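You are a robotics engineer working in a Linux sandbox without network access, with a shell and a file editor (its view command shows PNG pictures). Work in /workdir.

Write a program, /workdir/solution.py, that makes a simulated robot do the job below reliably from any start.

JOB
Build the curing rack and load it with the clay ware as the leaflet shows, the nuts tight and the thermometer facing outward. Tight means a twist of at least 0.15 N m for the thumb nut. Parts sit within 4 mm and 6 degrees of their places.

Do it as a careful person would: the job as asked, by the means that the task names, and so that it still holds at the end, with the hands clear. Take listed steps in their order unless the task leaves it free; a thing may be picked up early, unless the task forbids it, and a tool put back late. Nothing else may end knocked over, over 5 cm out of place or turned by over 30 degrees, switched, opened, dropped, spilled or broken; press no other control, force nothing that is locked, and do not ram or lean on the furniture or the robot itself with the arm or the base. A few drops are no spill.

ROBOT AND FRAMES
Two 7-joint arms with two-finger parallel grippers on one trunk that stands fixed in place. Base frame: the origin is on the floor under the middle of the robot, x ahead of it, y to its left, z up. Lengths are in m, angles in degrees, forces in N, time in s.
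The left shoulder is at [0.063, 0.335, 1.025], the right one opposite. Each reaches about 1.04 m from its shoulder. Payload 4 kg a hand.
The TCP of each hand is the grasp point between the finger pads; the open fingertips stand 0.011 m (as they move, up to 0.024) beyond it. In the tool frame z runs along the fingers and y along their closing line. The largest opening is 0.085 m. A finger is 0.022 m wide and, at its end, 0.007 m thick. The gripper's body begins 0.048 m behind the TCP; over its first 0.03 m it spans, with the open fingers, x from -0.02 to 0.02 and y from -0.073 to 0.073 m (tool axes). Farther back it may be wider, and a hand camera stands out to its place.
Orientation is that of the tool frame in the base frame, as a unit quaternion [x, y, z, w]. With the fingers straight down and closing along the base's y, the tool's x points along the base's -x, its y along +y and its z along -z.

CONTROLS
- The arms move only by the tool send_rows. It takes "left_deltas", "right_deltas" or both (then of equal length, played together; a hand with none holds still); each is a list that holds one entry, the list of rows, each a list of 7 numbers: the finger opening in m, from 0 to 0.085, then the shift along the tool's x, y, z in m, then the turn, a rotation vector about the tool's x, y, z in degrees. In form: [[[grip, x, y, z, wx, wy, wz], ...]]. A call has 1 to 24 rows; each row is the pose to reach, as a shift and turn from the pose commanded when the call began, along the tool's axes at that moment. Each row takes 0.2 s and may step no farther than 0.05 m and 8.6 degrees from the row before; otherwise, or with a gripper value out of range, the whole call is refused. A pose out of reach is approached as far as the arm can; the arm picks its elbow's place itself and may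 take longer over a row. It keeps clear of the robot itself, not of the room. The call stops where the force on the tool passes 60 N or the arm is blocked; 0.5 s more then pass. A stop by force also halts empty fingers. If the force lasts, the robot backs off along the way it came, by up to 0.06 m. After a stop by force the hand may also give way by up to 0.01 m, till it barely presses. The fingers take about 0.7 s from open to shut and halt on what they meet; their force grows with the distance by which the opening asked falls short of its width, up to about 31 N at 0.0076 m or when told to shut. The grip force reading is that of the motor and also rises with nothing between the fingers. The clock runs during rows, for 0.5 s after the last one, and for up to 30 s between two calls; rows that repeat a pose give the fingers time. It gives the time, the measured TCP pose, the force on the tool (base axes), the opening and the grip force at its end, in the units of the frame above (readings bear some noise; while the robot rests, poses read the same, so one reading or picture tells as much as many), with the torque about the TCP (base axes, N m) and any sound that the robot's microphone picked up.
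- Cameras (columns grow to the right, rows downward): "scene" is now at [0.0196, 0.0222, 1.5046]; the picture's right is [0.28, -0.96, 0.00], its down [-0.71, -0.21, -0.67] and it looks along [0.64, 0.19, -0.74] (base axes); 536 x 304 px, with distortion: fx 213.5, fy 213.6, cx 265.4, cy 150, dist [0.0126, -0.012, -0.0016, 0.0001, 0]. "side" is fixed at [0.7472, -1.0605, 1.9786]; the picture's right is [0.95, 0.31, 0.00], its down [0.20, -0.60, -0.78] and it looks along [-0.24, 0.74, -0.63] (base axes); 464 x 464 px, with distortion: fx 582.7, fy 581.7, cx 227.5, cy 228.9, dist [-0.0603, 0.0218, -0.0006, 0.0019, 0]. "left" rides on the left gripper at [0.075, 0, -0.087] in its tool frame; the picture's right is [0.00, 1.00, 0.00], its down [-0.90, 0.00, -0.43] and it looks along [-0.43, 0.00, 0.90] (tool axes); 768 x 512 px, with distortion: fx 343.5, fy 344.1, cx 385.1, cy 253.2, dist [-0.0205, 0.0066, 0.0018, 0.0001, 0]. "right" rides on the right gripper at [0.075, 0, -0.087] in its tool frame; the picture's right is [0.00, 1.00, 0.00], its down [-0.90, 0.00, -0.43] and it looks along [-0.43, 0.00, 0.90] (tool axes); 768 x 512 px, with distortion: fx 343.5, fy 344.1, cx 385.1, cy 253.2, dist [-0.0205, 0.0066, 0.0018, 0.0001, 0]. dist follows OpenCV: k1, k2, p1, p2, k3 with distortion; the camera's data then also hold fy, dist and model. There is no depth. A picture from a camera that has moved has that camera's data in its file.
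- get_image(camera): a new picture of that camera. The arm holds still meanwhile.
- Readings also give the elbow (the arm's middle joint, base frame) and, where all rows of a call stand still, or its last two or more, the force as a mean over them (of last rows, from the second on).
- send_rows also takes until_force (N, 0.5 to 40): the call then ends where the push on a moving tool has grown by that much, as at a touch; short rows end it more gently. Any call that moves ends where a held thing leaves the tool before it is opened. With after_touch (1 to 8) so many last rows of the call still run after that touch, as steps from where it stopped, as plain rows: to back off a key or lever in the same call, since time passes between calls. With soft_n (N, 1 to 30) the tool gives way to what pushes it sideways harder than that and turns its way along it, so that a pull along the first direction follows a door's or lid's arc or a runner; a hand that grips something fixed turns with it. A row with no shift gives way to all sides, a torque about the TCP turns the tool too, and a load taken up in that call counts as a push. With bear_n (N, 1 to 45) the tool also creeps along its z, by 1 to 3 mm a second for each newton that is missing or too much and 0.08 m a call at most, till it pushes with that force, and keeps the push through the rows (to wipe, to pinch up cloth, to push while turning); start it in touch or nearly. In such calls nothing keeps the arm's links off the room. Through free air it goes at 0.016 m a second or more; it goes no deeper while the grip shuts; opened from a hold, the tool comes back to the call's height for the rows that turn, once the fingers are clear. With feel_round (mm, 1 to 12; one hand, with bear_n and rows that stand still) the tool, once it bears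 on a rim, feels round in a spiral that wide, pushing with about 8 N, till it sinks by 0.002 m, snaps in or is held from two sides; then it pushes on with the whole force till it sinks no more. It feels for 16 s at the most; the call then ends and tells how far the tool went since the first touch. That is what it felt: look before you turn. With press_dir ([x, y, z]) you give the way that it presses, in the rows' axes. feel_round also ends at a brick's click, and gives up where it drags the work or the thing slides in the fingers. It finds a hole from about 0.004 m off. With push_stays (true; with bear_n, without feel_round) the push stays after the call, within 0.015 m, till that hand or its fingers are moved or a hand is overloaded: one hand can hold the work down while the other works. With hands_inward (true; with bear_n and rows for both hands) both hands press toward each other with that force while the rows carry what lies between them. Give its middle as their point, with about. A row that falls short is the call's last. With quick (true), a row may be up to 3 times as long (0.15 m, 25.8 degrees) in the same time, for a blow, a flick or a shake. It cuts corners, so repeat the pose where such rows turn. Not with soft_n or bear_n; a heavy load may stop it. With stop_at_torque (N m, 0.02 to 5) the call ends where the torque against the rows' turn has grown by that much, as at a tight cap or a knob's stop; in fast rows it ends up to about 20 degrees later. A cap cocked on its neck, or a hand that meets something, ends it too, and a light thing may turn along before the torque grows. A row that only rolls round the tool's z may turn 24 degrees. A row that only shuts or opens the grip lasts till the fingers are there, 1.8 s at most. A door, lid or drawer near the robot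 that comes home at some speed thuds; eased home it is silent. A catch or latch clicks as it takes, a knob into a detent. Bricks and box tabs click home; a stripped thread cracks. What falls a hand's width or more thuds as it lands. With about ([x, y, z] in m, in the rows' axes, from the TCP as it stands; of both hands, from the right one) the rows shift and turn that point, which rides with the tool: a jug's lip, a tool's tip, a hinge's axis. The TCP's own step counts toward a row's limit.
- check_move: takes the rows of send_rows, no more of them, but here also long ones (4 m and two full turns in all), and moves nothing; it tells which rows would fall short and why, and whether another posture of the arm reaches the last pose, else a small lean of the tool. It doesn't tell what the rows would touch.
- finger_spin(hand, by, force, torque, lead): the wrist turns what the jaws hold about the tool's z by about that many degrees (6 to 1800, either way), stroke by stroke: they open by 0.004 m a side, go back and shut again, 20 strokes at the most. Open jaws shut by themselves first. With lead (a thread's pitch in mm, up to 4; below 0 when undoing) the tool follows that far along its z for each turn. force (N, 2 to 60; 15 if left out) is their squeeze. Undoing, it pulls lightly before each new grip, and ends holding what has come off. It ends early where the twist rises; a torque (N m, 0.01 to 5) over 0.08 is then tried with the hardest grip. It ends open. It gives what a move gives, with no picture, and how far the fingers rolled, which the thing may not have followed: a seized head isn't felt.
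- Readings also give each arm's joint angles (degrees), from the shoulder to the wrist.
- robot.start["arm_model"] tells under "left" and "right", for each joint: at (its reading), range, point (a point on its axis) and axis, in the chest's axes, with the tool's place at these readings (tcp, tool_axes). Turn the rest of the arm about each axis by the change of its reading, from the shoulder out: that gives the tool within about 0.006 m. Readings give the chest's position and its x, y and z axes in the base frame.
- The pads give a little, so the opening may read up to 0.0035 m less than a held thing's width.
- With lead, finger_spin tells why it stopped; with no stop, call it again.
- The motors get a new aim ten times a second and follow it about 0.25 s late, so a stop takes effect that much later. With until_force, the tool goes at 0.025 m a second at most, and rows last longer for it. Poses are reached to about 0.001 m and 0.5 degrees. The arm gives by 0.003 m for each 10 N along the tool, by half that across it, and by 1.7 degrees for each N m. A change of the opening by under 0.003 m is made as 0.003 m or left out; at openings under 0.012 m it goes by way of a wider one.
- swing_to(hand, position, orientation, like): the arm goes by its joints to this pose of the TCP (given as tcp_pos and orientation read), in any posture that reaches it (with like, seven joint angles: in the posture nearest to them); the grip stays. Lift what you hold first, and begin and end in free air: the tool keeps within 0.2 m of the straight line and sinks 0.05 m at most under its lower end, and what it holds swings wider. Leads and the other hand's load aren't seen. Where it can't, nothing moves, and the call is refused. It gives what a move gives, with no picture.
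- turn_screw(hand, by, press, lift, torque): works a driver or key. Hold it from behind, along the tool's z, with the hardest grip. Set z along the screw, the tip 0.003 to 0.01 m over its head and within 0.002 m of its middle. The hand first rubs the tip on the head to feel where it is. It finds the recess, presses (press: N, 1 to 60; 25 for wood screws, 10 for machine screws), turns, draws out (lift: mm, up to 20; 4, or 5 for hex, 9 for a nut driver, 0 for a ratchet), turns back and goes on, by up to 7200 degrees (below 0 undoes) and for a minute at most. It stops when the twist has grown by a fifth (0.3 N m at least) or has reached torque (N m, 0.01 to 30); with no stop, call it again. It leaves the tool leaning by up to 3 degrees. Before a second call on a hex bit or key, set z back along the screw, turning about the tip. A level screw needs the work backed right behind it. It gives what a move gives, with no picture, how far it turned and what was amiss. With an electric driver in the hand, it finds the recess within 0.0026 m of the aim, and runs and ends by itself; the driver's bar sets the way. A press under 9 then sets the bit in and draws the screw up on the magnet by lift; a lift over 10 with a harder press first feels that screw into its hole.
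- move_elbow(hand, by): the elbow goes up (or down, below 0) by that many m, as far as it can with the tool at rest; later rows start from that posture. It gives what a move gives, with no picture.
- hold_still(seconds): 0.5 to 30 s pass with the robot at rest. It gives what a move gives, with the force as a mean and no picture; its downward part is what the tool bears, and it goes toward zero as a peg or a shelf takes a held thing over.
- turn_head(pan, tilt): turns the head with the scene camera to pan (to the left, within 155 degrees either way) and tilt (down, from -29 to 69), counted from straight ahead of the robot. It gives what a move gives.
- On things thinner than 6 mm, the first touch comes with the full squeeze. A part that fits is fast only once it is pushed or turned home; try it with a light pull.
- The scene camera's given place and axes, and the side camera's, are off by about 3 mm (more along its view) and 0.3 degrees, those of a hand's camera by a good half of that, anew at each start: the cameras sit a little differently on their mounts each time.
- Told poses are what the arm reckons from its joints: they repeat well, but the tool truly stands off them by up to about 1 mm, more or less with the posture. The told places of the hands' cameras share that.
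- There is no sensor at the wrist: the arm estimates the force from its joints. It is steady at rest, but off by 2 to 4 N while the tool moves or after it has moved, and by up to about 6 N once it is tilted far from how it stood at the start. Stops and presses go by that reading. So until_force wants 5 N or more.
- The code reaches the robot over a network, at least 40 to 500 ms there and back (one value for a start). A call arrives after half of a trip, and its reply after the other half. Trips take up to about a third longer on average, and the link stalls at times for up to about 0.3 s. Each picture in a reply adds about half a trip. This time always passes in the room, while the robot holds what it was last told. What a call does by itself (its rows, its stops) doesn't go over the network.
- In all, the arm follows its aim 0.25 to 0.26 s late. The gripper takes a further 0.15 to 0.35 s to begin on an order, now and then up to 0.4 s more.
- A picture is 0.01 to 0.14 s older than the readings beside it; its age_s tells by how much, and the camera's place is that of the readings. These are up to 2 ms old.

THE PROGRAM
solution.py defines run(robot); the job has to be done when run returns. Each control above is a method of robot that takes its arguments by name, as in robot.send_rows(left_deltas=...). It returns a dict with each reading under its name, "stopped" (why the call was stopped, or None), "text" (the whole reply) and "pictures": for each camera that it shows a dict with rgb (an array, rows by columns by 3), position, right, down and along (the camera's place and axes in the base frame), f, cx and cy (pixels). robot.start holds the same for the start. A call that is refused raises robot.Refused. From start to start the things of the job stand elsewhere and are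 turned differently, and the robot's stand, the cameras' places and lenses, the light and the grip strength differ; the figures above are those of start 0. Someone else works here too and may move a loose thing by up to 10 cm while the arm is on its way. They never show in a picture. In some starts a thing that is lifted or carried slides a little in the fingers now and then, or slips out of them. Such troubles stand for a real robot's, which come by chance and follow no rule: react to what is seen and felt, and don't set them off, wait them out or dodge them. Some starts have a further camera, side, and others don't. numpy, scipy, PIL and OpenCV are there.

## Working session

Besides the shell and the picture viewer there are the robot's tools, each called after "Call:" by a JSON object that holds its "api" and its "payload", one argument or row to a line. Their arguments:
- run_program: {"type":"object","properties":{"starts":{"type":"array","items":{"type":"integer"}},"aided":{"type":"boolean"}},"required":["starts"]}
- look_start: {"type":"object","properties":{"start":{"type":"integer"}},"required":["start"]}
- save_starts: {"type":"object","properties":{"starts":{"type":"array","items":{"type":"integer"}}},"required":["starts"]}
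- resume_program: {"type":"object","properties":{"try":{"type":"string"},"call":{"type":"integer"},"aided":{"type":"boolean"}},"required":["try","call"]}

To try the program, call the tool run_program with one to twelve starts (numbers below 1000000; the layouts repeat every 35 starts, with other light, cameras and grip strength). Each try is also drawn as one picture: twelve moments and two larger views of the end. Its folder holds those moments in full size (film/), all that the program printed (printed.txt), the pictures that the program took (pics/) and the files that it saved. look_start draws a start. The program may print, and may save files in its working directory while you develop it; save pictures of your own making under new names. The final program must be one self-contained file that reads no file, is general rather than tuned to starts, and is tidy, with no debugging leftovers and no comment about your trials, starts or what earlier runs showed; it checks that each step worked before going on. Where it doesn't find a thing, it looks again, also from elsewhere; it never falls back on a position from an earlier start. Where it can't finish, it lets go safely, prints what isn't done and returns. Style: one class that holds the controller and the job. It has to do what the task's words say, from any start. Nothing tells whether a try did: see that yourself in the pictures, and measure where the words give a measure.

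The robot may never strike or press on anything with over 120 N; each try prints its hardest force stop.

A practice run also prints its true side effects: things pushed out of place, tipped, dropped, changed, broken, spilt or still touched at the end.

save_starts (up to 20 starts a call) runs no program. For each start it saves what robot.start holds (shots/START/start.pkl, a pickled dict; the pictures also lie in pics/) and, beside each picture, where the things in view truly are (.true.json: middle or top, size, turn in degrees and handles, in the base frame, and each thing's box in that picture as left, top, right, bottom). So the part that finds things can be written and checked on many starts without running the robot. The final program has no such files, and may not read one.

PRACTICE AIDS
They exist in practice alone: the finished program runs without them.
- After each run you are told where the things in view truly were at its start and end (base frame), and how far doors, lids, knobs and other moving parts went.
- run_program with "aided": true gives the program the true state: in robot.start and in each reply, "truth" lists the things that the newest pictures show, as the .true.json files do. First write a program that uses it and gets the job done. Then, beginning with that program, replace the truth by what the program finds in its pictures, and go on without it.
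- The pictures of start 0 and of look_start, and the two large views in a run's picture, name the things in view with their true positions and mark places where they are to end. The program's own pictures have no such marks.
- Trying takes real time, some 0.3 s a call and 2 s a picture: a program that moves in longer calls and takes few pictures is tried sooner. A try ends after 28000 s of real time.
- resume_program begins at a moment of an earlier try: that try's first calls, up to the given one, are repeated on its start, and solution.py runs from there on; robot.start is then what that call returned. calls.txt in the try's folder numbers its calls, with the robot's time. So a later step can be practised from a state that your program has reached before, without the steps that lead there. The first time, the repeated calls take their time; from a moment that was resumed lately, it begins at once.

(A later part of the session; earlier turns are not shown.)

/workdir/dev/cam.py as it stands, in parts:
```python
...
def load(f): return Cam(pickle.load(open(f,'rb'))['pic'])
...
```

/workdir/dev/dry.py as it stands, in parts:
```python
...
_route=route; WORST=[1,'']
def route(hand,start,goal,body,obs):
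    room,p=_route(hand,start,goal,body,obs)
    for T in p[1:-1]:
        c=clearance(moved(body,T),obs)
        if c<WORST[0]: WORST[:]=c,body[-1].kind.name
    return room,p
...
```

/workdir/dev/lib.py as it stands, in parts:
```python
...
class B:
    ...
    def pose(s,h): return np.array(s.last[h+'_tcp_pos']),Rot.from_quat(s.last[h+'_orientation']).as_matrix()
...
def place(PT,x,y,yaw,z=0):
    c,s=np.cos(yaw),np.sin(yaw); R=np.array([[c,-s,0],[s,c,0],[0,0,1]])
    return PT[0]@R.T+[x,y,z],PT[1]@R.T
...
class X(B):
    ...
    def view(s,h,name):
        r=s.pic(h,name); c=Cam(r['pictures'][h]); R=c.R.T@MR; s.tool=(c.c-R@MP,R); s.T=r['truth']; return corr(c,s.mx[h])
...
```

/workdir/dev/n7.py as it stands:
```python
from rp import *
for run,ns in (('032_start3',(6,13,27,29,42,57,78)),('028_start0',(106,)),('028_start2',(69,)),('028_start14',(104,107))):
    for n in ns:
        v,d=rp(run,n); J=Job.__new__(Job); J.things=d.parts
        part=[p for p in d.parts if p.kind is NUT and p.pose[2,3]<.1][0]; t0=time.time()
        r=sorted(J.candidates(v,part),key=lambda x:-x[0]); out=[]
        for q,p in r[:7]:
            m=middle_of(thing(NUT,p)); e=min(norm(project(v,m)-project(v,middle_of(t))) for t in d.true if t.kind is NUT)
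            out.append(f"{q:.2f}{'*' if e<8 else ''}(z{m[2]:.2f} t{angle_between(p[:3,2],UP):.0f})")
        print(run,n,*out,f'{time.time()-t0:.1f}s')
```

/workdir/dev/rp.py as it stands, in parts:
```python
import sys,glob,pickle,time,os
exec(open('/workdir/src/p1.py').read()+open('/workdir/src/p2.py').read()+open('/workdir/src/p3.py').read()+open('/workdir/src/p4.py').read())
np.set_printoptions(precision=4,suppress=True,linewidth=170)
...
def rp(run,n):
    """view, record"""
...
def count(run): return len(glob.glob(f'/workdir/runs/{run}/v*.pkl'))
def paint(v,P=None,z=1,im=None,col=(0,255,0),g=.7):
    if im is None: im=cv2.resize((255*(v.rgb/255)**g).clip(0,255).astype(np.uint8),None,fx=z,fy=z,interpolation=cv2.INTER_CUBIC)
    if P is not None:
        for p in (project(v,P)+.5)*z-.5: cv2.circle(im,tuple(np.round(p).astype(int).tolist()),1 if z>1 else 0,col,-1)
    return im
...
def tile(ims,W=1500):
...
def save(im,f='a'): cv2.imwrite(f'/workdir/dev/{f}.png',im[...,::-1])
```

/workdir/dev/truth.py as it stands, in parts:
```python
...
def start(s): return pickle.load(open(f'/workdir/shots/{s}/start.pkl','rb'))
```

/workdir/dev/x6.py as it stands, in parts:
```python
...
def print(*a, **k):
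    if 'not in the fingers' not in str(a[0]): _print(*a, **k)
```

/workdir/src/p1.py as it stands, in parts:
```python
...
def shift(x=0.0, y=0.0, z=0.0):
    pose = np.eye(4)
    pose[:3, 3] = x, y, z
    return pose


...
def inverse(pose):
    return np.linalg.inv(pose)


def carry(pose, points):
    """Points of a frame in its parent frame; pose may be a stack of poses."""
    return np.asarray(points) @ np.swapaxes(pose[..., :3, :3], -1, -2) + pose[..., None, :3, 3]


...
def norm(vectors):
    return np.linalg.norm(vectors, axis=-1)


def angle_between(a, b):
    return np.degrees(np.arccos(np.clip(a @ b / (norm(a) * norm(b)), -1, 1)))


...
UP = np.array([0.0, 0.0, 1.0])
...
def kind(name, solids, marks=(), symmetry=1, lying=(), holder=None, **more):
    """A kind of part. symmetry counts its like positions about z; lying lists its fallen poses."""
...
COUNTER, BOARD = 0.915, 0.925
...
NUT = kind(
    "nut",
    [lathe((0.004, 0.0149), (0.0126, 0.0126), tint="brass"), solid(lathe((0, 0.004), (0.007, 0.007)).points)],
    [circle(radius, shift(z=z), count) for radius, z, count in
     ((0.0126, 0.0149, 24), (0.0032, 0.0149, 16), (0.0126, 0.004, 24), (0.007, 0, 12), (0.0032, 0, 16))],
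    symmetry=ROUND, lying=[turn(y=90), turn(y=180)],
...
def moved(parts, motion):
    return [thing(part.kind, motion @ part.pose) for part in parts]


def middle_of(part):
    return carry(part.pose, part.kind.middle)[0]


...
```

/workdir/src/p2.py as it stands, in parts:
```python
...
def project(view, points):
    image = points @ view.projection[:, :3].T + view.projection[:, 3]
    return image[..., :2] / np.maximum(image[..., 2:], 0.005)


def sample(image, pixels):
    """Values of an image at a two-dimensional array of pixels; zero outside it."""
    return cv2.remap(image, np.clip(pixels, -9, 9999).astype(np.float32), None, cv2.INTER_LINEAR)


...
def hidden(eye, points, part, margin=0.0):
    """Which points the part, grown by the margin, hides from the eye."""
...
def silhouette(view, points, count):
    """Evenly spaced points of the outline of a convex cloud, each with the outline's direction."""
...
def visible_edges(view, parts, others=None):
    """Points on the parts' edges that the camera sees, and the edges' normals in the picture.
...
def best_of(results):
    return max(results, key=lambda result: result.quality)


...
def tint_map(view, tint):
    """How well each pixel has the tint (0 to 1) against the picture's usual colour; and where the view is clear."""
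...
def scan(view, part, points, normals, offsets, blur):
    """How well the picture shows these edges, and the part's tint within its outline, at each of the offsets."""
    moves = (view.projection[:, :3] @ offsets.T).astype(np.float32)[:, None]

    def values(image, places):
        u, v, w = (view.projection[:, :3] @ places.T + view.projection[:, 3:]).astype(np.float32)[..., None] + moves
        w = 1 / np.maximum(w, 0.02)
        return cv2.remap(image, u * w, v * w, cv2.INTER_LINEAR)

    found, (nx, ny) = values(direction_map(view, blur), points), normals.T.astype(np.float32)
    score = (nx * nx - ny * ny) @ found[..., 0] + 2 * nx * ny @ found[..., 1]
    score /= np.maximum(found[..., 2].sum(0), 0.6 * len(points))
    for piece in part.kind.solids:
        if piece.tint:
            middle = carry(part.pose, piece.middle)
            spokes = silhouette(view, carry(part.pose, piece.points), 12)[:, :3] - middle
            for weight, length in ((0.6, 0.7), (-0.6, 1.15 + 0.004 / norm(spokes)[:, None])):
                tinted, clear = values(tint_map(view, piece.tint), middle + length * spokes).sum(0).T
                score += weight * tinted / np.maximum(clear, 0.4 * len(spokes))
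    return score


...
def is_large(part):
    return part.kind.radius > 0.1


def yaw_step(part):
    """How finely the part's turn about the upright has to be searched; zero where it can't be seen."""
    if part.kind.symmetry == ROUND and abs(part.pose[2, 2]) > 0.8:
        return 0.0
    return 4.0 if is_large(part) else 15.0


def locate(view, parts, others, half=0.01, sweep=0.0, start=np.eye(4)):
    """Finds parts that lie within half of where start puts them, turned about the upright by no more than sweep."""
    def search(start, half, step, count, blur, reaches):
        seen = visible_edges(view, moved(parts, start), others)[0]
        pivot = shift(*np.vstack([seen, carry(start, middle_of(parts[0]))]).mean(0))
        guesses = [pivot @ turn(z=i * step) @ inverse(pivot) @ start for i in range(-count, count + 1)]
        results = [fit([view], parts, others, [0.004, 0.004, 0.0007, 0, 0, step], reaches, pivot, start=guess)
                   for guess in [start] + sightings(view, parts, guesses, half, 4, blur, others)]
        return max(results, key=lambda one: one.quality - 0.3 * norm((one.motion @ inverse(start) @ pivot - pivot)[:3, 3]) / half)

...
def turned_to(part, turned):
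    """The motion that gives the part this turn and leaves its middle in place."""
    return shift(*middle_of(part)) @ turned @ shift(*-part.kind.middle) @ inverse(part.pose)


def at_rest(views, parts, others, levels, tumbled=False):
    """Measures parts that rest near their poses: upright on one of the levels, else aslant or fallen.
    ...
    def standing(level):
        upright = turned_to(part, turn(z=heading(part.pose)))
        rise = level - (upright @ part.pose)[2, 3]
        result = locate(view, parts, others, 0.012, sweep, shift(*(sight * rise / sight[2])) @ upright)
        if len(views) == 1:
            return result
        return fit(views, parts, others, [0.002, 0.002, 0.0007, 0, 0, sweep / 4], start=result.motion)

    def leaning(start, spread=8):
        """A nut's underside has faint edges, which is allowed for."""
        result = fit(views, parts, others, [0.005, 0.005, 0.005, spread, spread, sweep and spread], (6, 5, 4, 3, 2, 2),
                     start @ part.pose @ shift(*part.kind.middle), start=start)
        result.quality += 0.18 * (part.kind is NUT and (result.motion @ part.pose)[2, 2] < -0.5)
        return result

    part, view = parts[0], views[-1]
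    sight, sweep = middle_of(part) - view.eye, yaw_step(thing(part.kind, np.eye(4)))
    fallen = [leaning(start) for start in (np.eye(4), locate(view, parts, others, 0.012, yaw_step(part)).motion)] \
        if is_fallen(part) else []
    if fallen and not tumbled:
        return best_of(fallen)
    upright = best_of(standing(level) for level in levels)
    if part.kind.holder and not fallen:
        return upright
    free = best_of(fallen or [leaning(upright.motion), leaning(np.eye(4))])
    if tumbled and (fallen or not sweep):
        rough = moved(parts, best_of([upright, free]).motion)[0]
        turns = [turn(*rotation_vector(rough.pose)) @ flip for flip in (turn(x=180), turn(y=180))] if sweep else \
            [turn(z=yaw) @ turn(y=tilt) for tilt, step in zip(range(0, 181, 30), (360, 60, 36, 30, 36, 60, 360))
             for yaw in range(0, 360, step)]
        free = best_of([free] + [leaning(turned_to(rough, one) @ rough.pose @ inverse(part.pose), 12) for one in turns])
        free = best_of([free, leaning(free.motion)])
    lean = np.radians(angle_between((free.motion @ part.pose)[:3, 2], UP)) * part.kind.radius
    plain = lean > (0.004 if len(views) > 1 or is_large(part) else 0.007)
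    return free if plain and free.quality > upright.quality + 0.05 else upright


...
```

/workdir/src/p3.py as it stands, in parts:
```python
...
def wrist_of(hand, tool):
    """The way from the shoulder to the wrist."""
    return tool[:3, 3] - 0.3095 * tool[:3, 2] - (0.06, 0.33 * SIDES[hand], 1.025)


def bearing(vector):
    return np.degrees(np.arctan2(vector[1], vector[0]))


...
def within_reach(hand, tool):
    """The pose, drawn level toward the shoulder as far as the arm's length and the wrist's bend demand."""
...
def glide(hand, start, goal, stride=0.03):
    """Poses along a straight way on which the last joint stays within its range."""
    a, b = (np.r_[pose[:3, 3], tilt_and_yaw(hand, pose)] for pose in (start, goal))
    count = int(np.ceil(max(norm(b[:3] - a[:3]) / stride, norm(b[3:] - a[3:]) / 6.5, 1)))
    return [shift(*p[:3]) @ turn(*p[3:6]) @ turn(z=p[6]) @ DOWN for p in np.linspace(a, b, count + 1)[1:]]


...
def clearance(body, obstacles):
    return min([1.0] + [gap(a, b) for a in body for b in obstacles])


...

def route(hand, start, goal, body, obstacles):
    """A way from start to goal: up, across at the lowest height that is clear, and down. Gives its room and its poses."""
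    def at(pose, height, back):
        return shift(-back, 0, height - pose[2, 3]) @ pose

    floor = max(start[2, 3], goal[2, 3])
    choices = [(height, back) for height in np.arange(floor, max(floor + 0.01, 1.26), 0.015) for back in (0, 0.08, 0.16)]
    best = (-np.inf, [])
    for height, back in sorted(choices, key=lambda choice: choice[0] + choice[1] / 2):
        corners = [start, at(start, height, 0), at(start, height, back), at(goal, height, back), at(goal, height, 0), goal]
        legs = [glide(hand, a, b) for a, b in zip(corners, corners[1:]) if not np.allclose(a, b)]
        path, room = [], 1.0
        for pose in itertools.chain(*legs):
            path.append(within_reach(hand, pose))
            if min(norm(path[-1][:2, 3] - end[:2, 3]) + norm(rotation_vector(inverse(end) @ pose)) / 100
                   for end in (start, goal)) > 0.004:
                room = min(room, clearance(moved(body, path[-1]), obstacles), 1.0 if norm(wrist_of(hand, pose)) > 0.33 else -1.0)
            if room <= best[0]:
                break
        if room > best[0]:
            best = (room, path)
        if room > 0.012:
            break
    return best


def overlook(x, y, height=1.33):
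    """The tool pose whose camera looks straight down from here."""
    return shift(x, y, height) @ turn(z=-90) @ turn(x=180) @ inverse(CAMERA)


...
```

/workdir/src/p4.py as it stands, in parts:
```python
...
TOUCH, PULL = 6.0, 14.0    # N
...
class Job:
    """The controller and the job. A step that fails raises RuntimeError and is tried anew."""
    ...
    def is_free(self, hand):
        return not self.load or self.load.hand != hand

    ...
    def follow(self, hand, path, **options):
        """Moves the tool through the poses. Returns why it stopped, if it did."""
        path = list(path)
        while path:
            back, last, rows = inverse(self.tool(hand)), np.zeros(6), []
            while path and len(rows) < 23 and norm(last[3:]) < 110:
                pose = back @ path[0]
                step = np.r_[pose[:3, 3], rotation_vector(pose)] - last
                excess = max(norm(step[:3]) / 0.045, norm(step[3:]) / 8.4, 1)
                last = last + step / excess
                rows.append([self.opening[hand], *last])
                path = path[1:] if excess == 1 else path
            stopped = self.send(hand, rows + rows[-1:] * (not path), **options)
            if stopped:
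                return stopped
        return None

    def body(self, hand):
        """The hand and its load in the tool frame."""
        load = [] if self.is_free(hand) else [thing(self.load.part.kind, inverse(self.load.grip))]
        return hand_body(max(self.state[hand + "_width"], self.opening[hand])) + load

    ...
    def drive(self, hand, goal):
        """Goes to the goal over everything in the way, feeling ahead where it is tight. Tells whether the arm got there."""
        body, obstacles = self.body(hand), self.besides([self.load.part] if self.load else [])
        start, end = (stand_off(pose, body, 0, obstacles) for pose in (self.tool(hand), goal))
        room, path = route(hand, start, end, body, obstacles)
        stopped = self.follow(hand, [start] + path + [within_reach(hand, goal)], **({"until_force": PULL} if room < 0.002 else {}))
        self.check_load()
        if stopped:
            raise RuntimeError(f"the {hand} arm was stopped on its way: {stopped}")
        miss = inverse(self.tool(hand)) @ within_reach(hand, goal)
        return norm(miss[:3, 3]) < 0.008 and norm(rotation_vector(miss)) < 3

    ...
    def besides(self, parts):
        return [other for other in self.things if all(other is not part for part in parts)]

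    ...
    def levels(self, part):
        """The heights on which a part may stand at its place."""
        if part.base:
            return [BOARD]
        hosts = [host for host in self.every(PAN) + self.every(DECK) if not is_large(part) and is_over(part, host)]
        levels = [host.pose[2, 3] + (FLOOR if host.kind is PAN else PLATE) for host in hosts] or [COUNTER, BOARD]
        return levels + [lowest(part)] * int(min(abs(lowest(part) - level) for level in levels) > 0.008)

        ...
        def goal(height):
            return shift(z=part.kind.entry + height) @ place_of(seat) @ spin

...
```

```bash
cd /workdir; python3 - <<'E'
import re,glob,numpy as np,collections
Q=collections.defaultdict(list)
for f in glob.glob('runs/02[0-8]_*/log.txt')+glob.glob('runs/018_*/log.txt')+glob.glob('runs/032*/log.txt'):
    for l in open(f):
        m=re.search(r'examine v(\d+)x(\d) (NOT )?(\w+)\(.*err\[([-\d.]+),([-\d.]+),([-\d.]+).* q([\d.]+) s([\d.]+)',l)
        if m and max(abs(float(m.group(i))) for i in (5,6,7))<4: Q[m.group(4)].append((float(m.group(8)),float(m.group(9))))
for k,v in Q.items(): print(k,len(v),np.percentile(np.array(v)[:,0],[0,1,5,50]).round(2),np.percentile(np.array(v)[:,1],[0,5,50]).round(2))
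E
sed -n '400,462p' runs/033_start3/log.txt | grep -E "examine|next_move|measure_load|order" | cut -c1-160
cd dev; export OMP_NUM_THREADS=1 OPENBLAS_NUM_THREADS=1; cat > n8.py <<'E'
from rp import *
def tinted(view,part):
    piece=[p for p in part.kind.solids if p.tint][0]; middle=carry(part.pose,piece.middle)
    sp=silhouette(view,carry(part.pose,piece.points),12)[:,:3]-middle
    t,c=sample(tint_map(view,piece.tint),project(view,middle+.7*sp)[None])[0].sum(0); return t/max(c,5),c
R={}
for run in sorted(glob.glob('/workdir/runs/028_*')+glob.glob('/workdir/runs/025_start43')+glob.glob('/workdir/runs/020_start5')+glob.glob('/workdir/runs/020_start62')):
    run=run.split('/')[-1]; vals=[]
    for n in range(2,min(count(run),130),3):
        v,d=rp(run,n)
        if d.camera=='scene': continue
        for t in d.true:
            if t.kind is NUT and norm(middle_of(t)-v.eye)<.55 and not any(hidden(v.eye,middle_of(t)[None],o)[0] for o in d.true if o is not t):
                a,c=tinted(v,t)
                if c>9: vals.append(a)
    print(run,len(vals),np.percentile(vals,[0,5,25,50]).round(2))
E
python3 n8.py
```

```text
pot 176 [1.61 1.66 1.78 2.15] [0.88 0.88 1.  ]
post 99 [1.1  1.11 1.35 1.64] [0.59 0.61 1.  ]
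deck 27 [1.61 1.69 1.93 2.08] [0.58 0.58 0.88]
nut 149 [1.13 1.66 1.79 2.06] [0.67 1.   1.  ]
beaker 54 [2.03 2.06 2.1  2.2 ] [1. 1. 1.]
thermometer 12 [1.44 1.44 1.46 1.54] [0.92 0.92 1.  ]
pan 2 [2.05 2.05 2.05 2.08] [0.89 0.89 0.9 ]
 2029.0 c795   next_move left cost2.2 pitch-130 nut(0.2800,0.0000,0.9272 y90.0 t90.0)
 2055.6 c802    examine v142x1 nut(0.6200,-0.2526,0.9337 y180.0 t176.2) err[85.0,-425.6,-96.3 T0] q2.15 s1.00
 2059.7 c804    order until_fo=8.0 ->None  z0.9515 F[0.4, -1.4, 4.3] w0.0375
 2059.7 c805    examine v143x2 nut(0.6198,-0.2525,0.9330 y179.9 t179.4) err[84.8,-425.5,-97.0 T0] q2.07 s1.00
 2061.4 c806    order until_fo=8.0 ->None  z0.9515 F[0.9, -2.1, 3.3] w0.0381
 2061.4 c807    examine v144x2 nut(0.6197,-0.2524,0.9334 y179.9 t179.0) err[84.7,-425.4,-96.6 T0] q2.12 s1.00
 2062.9 c808    order until_fo=8.0 ->None  z0.9532 F[1.5, -1.5, 3.5] w0.0381
 2062.9 c809    examine v145x2 nut(0.6198,-0.2524,0.9332 y179.9 t179.1) err[84.8,-425.4,-96.8 T0] q2.12 s1.00
 2066.4 c811     order until_fo=14.0 ->None  z0.9693 F[0.6, -1.7, 1.4] w0.0255
 2074.4 c814    measure_load v146 nut(0.2792,0.0010,0.9462 y179.6 t90.1) err[-255.8,-172.0,-83.8 T0] q1.92/1.95 in[-6.7  0.  23.7]
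 2078.8 c816    order until_fo=6.0 -> the force on the tool changed by as much as was a  z0.9412 F[-0.5, -0.8, 0.1] w0.0255
 2085.9 c820    examine v147x1 nut(0.2731,-0.0000,0.9271 y178.9 t91.4) err[209.1,126.0,180.1 T180] q1.59 s1.00
 2091.1 c822    examine v148x2 nut(0.2732,-0.0008,0.9281 y-88.2 t94.6) err[209.2,125.2,181.1 T180] q1.46 s1.00
 2091.1 c822   next_move right cost0.0 pitch90 nut(0.2800,0.0000,0.9272 y90.0 t90.0)
 2119.2 c829    examine v149x1 nut(0.2736,0.0021,0.9292 y-132.4 t90.1) err[209.6,128.1,182.2 T180] q1.84 s1.00
 2123.2 c831    order until_fo=8.0 ->None  z0.9465 F[-0.5, 0.6, 2.4] w0.0384
 2123.2 c832    examine v150x2 nut(0.2733,0.0011,0.9269 y110.9 t89.7) err[209.3,127.1,179.9 T180] q1.88 s1.00
 2124.8 c833    order until_fo=8.0 ->None  z0.9454 F[-0.1, 0.8, 1.7] w0.0384
 2124.8 c834    examine v151x2 nut(0.2734,0.0009,0.9264 y101.7 t89.4) err[209.4,126.9,179.4 T180] q1.90 s1.00
 2128.3 c836     order until_fo=14.0 ->None  z0.9619 F[-0.8, 1.9, 0.7] w0.0255
 2130.0 c838    measure_load v152 nut(0.2799,0.0015,0.9468 y125.9 t89.9) err[-255.1,-171.5,-83.2 T0] q2.11/2.13 in[-1.7 -0.  18.2]
 2134.6 c840    order until_fo=6.0 -> the force on the tool changed by as much as was a  z0.9452 F[-0.8, 1.7, 2.8] w0.0255
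 2141.4 c844    examine v153x1 nut(0.2642,0.0012,0.9208 y-5.6 t124.9) err[200.2,127.2,173.8 T180] q1.13 s1.00
 2146.0 c846    examine v154x2 nut(0.2593,0.0045,0.9262 y90.0 t90.1) err[195.3,130.5,179.2 T180] q1.38 s1.00
 2146.0 c846   next_move left cost0.1 pitch100 nut(0.2800,0.0000,0.9272 y-90.0 t90.0)
 2173.4 c853    examine v155x1 nut(0.2588,0.0034,0.9286 y90.0 t90.4) err[194.8,129.4,181.6 T180] q1.22 s1.00
 2177.4 c855    order until_fo=8.0 ->None  z0.946 F[-0.5, -1.9, 0.7] w0.0384
 2177.4 c856    examine v156x2 nut(0.2590,0.0034,0.9279 y-89.7 t89.7) err[195.0,129.4,180.9 T180] q1.46 s1.00
 2179.0 c857    order until_fo=8.0 ->None  z0.9457 F[0.1, -0.7, 2.0] w0.0384
 2179.0 c858    examine v157x2 nut(0.2589,0.0034,0.9281 y-89.9 t89.5) err[194.9,129.4,181.1 T180] q1.46 s1.00
 2182.5 c860     order until_fo=14.0 ->None  z0.9622 F[1.6, -2.1, -0.6] w0.0252
 2184.2 c862    measure_load v158 nut(0.2798,0.0007,0.9470 y107.8 t90.2) err[-255.2,-172.3,-83.0 T0] q1.58/1.66 in[-1.9 -0.1 18.1]
 2188.8 c864    order until_fo=6.0 -> the force on the tool changed by as much as was a  z0.9458 F[-0.1, -0.6, 0.8] w0.0252
 2195.7 c868    examine v159x1 nut(0.2821,-0.0035,0.9291 y89.9 t89.8) err[218.1,122.5,182.1 T180] q1.46 s1.00
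 2200.9 c870    examine v160x2 nut(0.2818,-0.0032,0.9275 y-105.2 t90.7) err[217.8,122.8,180.5 T180] q1.46 s1.00
 2200.9 c870   next_move right cost5.7 pitch50 nut(0.2800,0.0000,0.9224 y0.0 t0.0)
 2236.1 c878    examine v161x1 nut(0.2823,-0.0012,0.9292 y149.3 t89.9) err[218.3,124.8,182.2 T180] q2.05 s1.00
 2240.2 c880    order until_fo=8.0 ->None  z0.9453 F[-1.2, 0.4, 1.1] w0.0381
 2240.2 c881    examine v162x2 nut(0.2821,-0.0020,0.9285 y177.3 t90.0) err[218.1,124.0,181.5 T180] q2.04 s1.00
 2241.7 c882    order until_fo=8.0 ->None  z0.9455 F[-0.9, 0.5, 0.5] w0.0381
 2241.7 c883    examine v163x2 nut(0.2821,-0.0024,0.9282 y117.3 t89.6) err[218.1,123.6,181.2 T180] q2.03 s1.00
 2245.4 c885     order until_fo=14.0 ->None  z0.9621 F[-0.4, 0.0, -1.0] w0.0255
 2253.1 c888    measure_load v164 nut(0.2804,0.0002,0.9423 y-14.8 t0.3) err[216.4,126.2,195.3 T180] q2.15/2.16 in[ 0.5 -0.1 21.3]
 2256.9 c890    order until_fo=6.0 -> the force on the tool changed by as much as was a  z0.9397 F[-0.8, 1.7, 5.3] w0.0255
020_start5 16 [0.95 0.97 1.   1.  ]
020_start62 12 [0.88 0.94 1.   1.  ]
025_start43 5 [0.86 0.88 0.96 0.97]
028_start0 16 [0.56 0.64 0.98 1.  ]
028_start14 20 [0.61 0.7  1.   1.  ]
028_start2 12 [0.99 1.   1.   1.  ]
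028_start20 20 [0.74 0.98 1.   1.  ]
028_start3 14 [0.74 0.82 0.93 1.  ]
028_start50 14 [0.85 0.88 0.98 1.  ]
```

```bash
cd /workdir/dev; export OMP_NUM_THREADS=1 OPENBLAS_NUM_THREADS=1; cat > n9.py <<'E'
from rp import *
run='033_start3'; ims=[]
for n in (147,148,149,153,154,155,156,159,160,161):
    v,d=rp(run,n); _,e=rp(run,n+1)
    c=min([p for p in e.parts if p.kind is NUT],key=lambda p:norm(middle_of(p)-(.275,0,.927)))
    P,_=visible_edges(v,[c],[]); im=paint(v,P,3); q=(project(v,middle_of(c))*3).astype(int)
    im=np.ascontiguousarray(im[q[1]-145:q[1]+145,q[0]-145:q[0]+145]); cv2.putText(im,f'v{n} b{bearing(c.pose[:3,2]):.0f}',(2,16),0,.6,(255,255,255)); ims.append(im)
save(tile(ims))
E
python3 n9.py
```

```text
(no output)
```

View /workdir/dev/a.png

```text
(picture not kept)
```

```bash
cd /workdir; python3 - <<'E'
def sub(f,a,b,n=1):
    s=open(f).read(); assert s.count(a)==n,(f,a,s.count(a)); open(f,'w').write(s.replace(a,b))
def cut(f,a,b,new):
    s=open(f).read(); i=s.index(a); j=s.index(b,i); open(f,'w').write(s[:i]+new+s[j:])
f='src/p2.py'
sub(f,'''            for weight, length in ((0.6, 0.7), (-0.6, 1.15 + 0.004 / norm(spokes)[:, None])):
                tinted, clear = values(tint_map(view, piece.tint), middle + length * spokes).sum(0).T
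                score += weight * tinted / np.maximum(clear, 0.4 * len(spokes))
''','''            sums = [values(tint_map(view, piece.tint), middle + length * spokes).sum(0).T
                    for length in (0.7, 1.15 + 0.004 / norm(spokes)[:, None])]
            inside, outside = (tinted / np.maximum(clear, 0.4 * len(spokes)) for tinted, clear in sums)
            score += 0.6 * (inside - outside) - 1.5 * np.maximum(0.35 - inside, 0) * (part.kind is NUT)
''')
sub(f,'''    """The motion that gives the part this turn and leaves its middle in place."""
    return shift(*middle_of(part)) @ turned @ shift(*-part.kind.middle) @ inverse(part.pose)
''','''    """The motion that gives the part this turn and leaves the middle of its main body in place."""
    middle = part.kind.solids[0].middle
    return shift(*carry(part.pose, middle)[0]) @ turned @ shift(*-middle) @ inverse(part.pose)
''')
sub(f,"result = locate(view, parts, others, 0.012, sweep, shift(","result = locate(view, parts, others, half, sweep, shift(")
sub(f,"locate(view, parts, others, 0.012, yaw_step(part)).motion)]","locate(view, parts, others, half, yaw_step(part)).motion)]")
sub(f,'''        result.quality += 0.18 * (part.kind is NUT and (result.motion @ part.pose)[2, 2] < -0.5)
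''','''        eyes = carry(inverse(result.motion @ part.pose), [view.eye for view in views])
        result.quality += 0.18 * (part.kind is NUT) * np.mean(eyes[:, 2] < -0.2 * norm(eyes))
''')
sub(f,"    part, view = parts[0], views[-1]\n    sight","    part, view, half = parts[0], views[-1], 0.028 if tumbled and len(views) == 1 else 0.012\n    sight")
sub(f,'''        free = best_of([free, leaning(free.motion)])
''','''        free = best_of([free, leaning(free.motion)])
''')
f='src/p3.py'
cut(f,"def route(","def overlook",'''def route(hand, start, goal, body, obstacles, low):
    """A way from start to goal that climbs no higher than the obstacles demand. Gives its least room and its poses.

    A low way, for a load, stays down as long as it can and may go round in front of the obstacles."""
    def at(pose, height, back=0.0):
        return shift(-np.clip(pose[0, 3] - 0.33, 0, back), 0, height - pose[2, 3]) @ pose

    def headway(pose):
        """The room at the lowest clear height over a pose of the track, and that height."""
        best = (-np.inf, floor)
        for height in np.arange(floor, max(floor + 0.01, 1.26), 0.015):
            tool = within_reach(hand, at(pose, height))
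            parts = moved(body, tool)
            room = min(clearance(parts, obstacles), min(map(lowest, parts)) - BOARD + 0.003)
            best = max(best, (room if norm(wrist_of(hand, tool)) > 0.33 else -1.0, height))
            if best[0] > 0.012:
                break
        return best

    floor, ways = (min if low else max)(start[2, 3], goal[2, 3]), []
    for back in (0, 0.08, 0.16):
        corners = [at(start, floor), at(start, floor, back), at(goal, floor, back), at(goal, floor)]
        track = corners[:1] + [pose for a, b in zip(corners, corners[1:]) if not np.allclose(a, b) for pose in glide(hand, a, b)]
        rooms, heights = zip((1.0, start[2, 3]), *map(headway, track[1:-1]), (1.0, goal[2, 3]))
        heights = np.minimum(np.maximum.accumulate(heights), np.maximum.accumulate(heights[::-1])[::-1])
        heights = np.max([heights, np.r_[heights[1:], 0], np.r_[0, heights[:-1]]], 0)
        path = [within_reach(hand, at(pose, height)) for pose, height in zip(track, heights)]
        ways.append((min(*rooms, 0.012), -np.sum(heights - COUNTER), path))
        if ways[-1][0] == 0.012 and (not low or len(track) < 5):
            break
    room, _, path = max(ways, key=lambda way: way[:2])
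    return room, path


''')
f='src/p4.py'
sub(f,'''        room, path = route(hand, start, end, body, obstacles)
        stopped = self.follow(hand, [start] + path + [within_reach(hand, goal)], **({"until_force": PULL} if room < 0.002 else {}))
''','''        room, path = route(hand, start, end, body, obstacles, not self.is_free(hand) and not is_large(self.load.part))
        stopped = self.follow(hand, [start, *path, within_reach(hand, end), within_reach(hand, goal)],
                              **({"until_force": PULL} if room < 0.002 else {}))
''')
sub(f,'''                last = last + step / excess
                rows.append([self.opening[hand], *last])
''','''                last = last + step / excess
                rows += [[self.opening[hand], *last]] * int(abs(step).max() > 1e-6 or not rows)
''')
sub('dev/dry.py',"def route(hand,start,goal,body,obs):\n    room,p=_route(hand,start,goal,body,obs)","def route(hand,start,goal,body,obs,low):\n    room,p=_route(hand,start,goal,body,obs,low)\n    if os.environ.get('SHOW') and low: print(body[-1].kind.name,round(room,3),' '.join(f'{T[0,3]:.2f},{T[1,3]:.2f},{T[2,3]:.2f}' for T in p[::2]))")
E
cd dev; export OMP_NUM_THREADS=1 OPENBLAS_NUM_THREADS=1; SHOW=1 python3 dry.py 3 | cut -c1-230; cat > n10.py <<'E'
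from rp import *
for run,pairs in (('033_start3',((147,148),(153,154),(159,160),(7,8),(140,141))),('032_start3',((14,15),(79,80),(7,8),(36,37))),('028_start0',((107,108),)),('028_start14',((110,111),))):
  for a,b in pairs:
    v1,d=rp(run,a); v2,_=rp(run,b); J=Job.__new__(Job); J.things=d.parts
    c=min([p for p in d.parts if p.kind is NUT],key=lambda p:norm(project(v1,middle_of(p))-(384,256))); out=[]
    for views in ([v1],[v1,v2]):
        r=at_rest(views,[c],J.besides([c]),J.levels(c),True); c.pose=r.motion@c.pose
        out.append(f"{middle_of(c).round(3)} b{bearing(c.pose[:3,2]):.0f} t{angle_between(c.pose[:3,2],UP):.0f} q{r.quality:.2f}")
    print(run,a,*out)
E
python3 n10.py; python3 n7.py | cut -c1-130
```

```text
pot 0.012 0.46,-0.22,0.97 0.46,-0.16,0.97 0.46,-0.10,0.97 0.47,-0.04,0.97 0.47,0.01,0.97 0.47,0.07,0.97 0.47,0.13,0.98
pot 0.012 0.60,-0.25,0.97 0.58,-0.20,0.97 0.55,-0.14,0.99 0.53,-0.09,0.99 0.51,-0.04,0.99 0.48,0.02,0.98
pot 0.012 0.70,-0.25,1.02 0.66,-0.21,1.02 0.62,-0.18,1.00 0.59,-0.15,0.99 0.55,-0.11,0.99 0.51,-0.08,0.99 0.47,-0.04,0.98
post 0.012 0.48,0.47,1.03 0.48,0.41,1.03 0.49,0.35,1.03 0.49,0.29,1.03 0.50,0.24,1.03 0.50,0.18,1.06 0.51,0.12,1.08 0.51,0.07,1.05 0.52,0.01,1.05 0.52,-0.05,1.05 0.53,-0.11,1.05
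post 0.012 0.55,0.47,1.03 0.53,0.41,1.03 0.52,0.36,1.03 0.50,0.30,1.03 0.49,0.24,1.03 0.47,0.19,1.08 0.45,0.13,1.08 0.44,0.08,1.08 0.42,0.02,1.08 0.40,-0.03,1.06 0.39,-0.09,1.06
post 0.012 0.62,0.47,1.03 0.60,0.41,1.03 0.59,0.35,1.03 0.57,0.30,1.03 0.56,0.24,1.03 0.54,0.19,1.06
post 0.012 0.69,0.47,1.03 0.65,0.42,1.03 0.61,0.38,1.03 0.57,0.34,1.03 0.53,0.29,1.03 0.49,0.25,1.03 0.44,0.20,1.03 0.40,0.16,1.05
nut 0.012 0.49,-0.41,0.98 0.43,-0.41,0.98 0.40,-0.39,0.98 0.39,-0.35,0.98 0.37,-0.30,0.98 0.36,-0.26,0.98 0.35,-0.22,0.98 0.33,-0.17,0.98 0.32,-0.13,0.98 0.31,-0.09,0.98 0.29,-0.04,0.98 0.28,0.00,0.96
nut 0.012 0.28,-0.00,0.97 0.31,0.02,1.03 0.33,0.03,1.05 0.36,0.05,1.08 0.38,0.07,1.08 0.41,0.09,1.08 0.43,0.10,1.08 0.46,0.12,1.08 0.48,0.14,1.08 0.51,0.16,1.08 0.54,0.17,1.08
nut 0.012 0.54,-0.41,1.00 0.53,-0.36,1.03 0.52,-0.30,1.03 0.50,-0.24,1.03 0.49,-0.19,1.03 0.48,-0.13,1.09 0.47,-0.08,1.09 0.45,-0.02,1.07 0.44,0.04,1.07 0.43,0.09,1.07 0.42,0.15,1.07
nut 0.012 0.60,-0.41,1.01 0.60,-0.39,1.03 0.59,-0.36,1.03 0.58,-0.34,1.03 0.58,-0.31,1.03 0.57,-0.28,1.03 0.57,-0.26,1.03 0.56,-0.23,1.03 0.56,-0.21,1.03 0.55,-0.18,1.03 0.54,-0.16,1.03 0.54,-0.13,1.06 0.53,-0.10,1.07
nut 0.012 0.66,-0.41,0.97 0.64,-0.38,1.01 0.61,-0.35,1.03 0.59,-0.32,1.03 0.57,-0.30,1.03 0.54,-0.27,1.03 0.52,-0.24,1.03 0.50,-0.21,1.03 0.47,-0.18,1.03 0.45,-0.15,1.09 0.43,-0.12,1.09 0.40,-0.09,1.09
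beaker 0.012 0.49,-0.34,0.99 0.49,-0.28,0.99 0.49,-0.23,0.99 0.48,-0.17,1.11 0.48,-0.11,1.11 0.48,-0.05,1.11 0.48,0.01,1.09 0.47,0.07,1.09 0.47,0.12,1.09
beaker 0.012 0.58,-0.35,0.99 0.57,-0.29,0.99 0.55,-0.24,0.99 0.53,-0.18,1.06 0.52,-0.12,1.11 0.50,-0.07,1.11 0.49,-0.01,1.09 0.47,0.04,1.09
beaker 0.012 0.73,-0.33,0.99 0.69,-0.29,0.99 0.65,-0.25,0.99 0.62,-0.21,0.99 0.58,-0.17,1.08 0.54,-0.13,1.09 0.50,-0.08,1.11 0.47,-0.04,1.09
thermometer 0.012 0.73,-0.41,1.01 0.69,-0.36,1.01 0.66,-0.31,1.01 0.63,-0.26,1.01 0.60,-0.22,1.01 0.57,-0.17,1.07 0.54,-0.12,1.11 0.50,-0.07,1.14 0.47,-0.03,1.14 0.44,0.02,1.14 0.41,0.07,1.13
3 potR10 potR0 potR20 pstL20 pstL0 pstL10 pstL20 decL0 nutR0 nutL0/180 nutR0/180 nutR0/180 nutR0/180 beaR20 beaR10 beaR20 theR20 | t642 cpu8 span0.726 j7 140 room 13 nut
033_start3 147 [ 0.273 -0.     0.928] b91 t91 q1.76 [ 0.273 -0.001  0.928] b93 t94 q1.59
033_start3 153 [0.259 0.001 0.927] b89 t90 q1.59 [0.259 0.001 0.926] b90 t90 q1.58
033_start3 159 [ 0.282 -0.003  0.929] b89 t90 q1.64 [ 0.282 -0.003  0.927] b90 t91 q1.61
033_start3 7 [ 0.374 -0.369  0.934] b67 t125 q1.46 [ 0.372 -0.364  0.927] b-120 t90 q1.58
033_start3 140 [ 0.622 -0.252  0.932] b-20 t179 q2.15 [ 0.621 -0.252  0.931] b-8 t178 q2.16
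032_start3 14 [ 0.301 -0.08   0.924] b17 t179 q2.01 [ 0.301 -0.08   0.922] b-23 t180 q2.01
032_start3 79 [ 0.591 -0.29   0.932] b36 t179 q2.11 [ 0.591 -0.29   0.931] b2 t180 q2.11
032_start3 7 [ 0.376 -0.352  0.922] b0 t0 q1.95 [ 0.376 -0.352  0.921] b0 t0 q1.98
032_start3 36 [ 0.45  -0.006  1.023] b0 t0 q2.12 [ 0.45  -0.007  1.024] b0 t0 q2.11
028_start0 107 [0.313 0.123 0.932] b33 t136 q2.08 [0.313 0.122 0.929] b32 t137 q2.20
028_start14 110 [ 0.509 -0.072  1.024] b34 t31 q2.23 [ 0.509 -0.069  1.027] b-3 t32 q2.16
032_start3 6 1.70*(z0.93 t0) 1.54*(z0.93 t180) 1.00*(z0.94 t90) 0.74(z0.93 t0) 2.0s
032_start3 13 1.54*(z0.93 t180) 1.53*(z0.93 t0) 0.95*(z0.94 t90) 1.9s
032_start3 27 1.86*(z1.02 t0) 1.40*(z1.02 t180) 1.19*(z1.03 t90) 1.7s
032_start3 29 1.88*(z1.02 t0) 1.55*(z1.02 t180) 1.15*(z1.03 t90) 0.74(z0.94 t90) 0.72(z0.94 t90) 0.69(z0.94 t90) 0.68(z0.94 t90) 2
032_start3 42 1.89*(z1.02 t0) 1.52*(z1.02 t180) 1.28*(z1.02 t0) 1.10*(z1.03 t90) 0.15(z0.94 t90) 1.8s
032_start3 57 1.61*(z0.93 t0) 1.49*(z0.93 t180) 0.96*(z0.94 t90) 2.0s
032_start3 78 1.78(z0.93 t180) 1.71(z0.93 t0) 1.27(z0.94 t90) 0.30(z1.02 t0) 2.2s
028_start0 106 1.20*(z0.93 t0) 0.97(z1.03 t0) 0.83*(z0.93 t180) 0.70*(z0.94 t90) 0.62(z0.94 t90) 0.55(z1.03 t0) 2.1s
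028_start2 69 1.70*(z0.93 t0) 1.54*(z0.93 t180) 0.95*(z0.94 t90) 0.84*(z0.94 t90) 0.62(z0.93 t0) 0.57(z1.02 t180) 0.38(z1.02 t0) 2
028_start14 104 1.27*(z1.03 t90) 1.18*(z1.02 t0) 1.10*(z1.02 t180) 0.82(z1.02 t180) 0.36(z0.94 t90) 2.0s
028_start14 107 1.12*(z1.03 t90) 1.00*(z1.02 t0) 0.88*(z1.02 t180) 0.39(z0.94 t90) 2.1s
```

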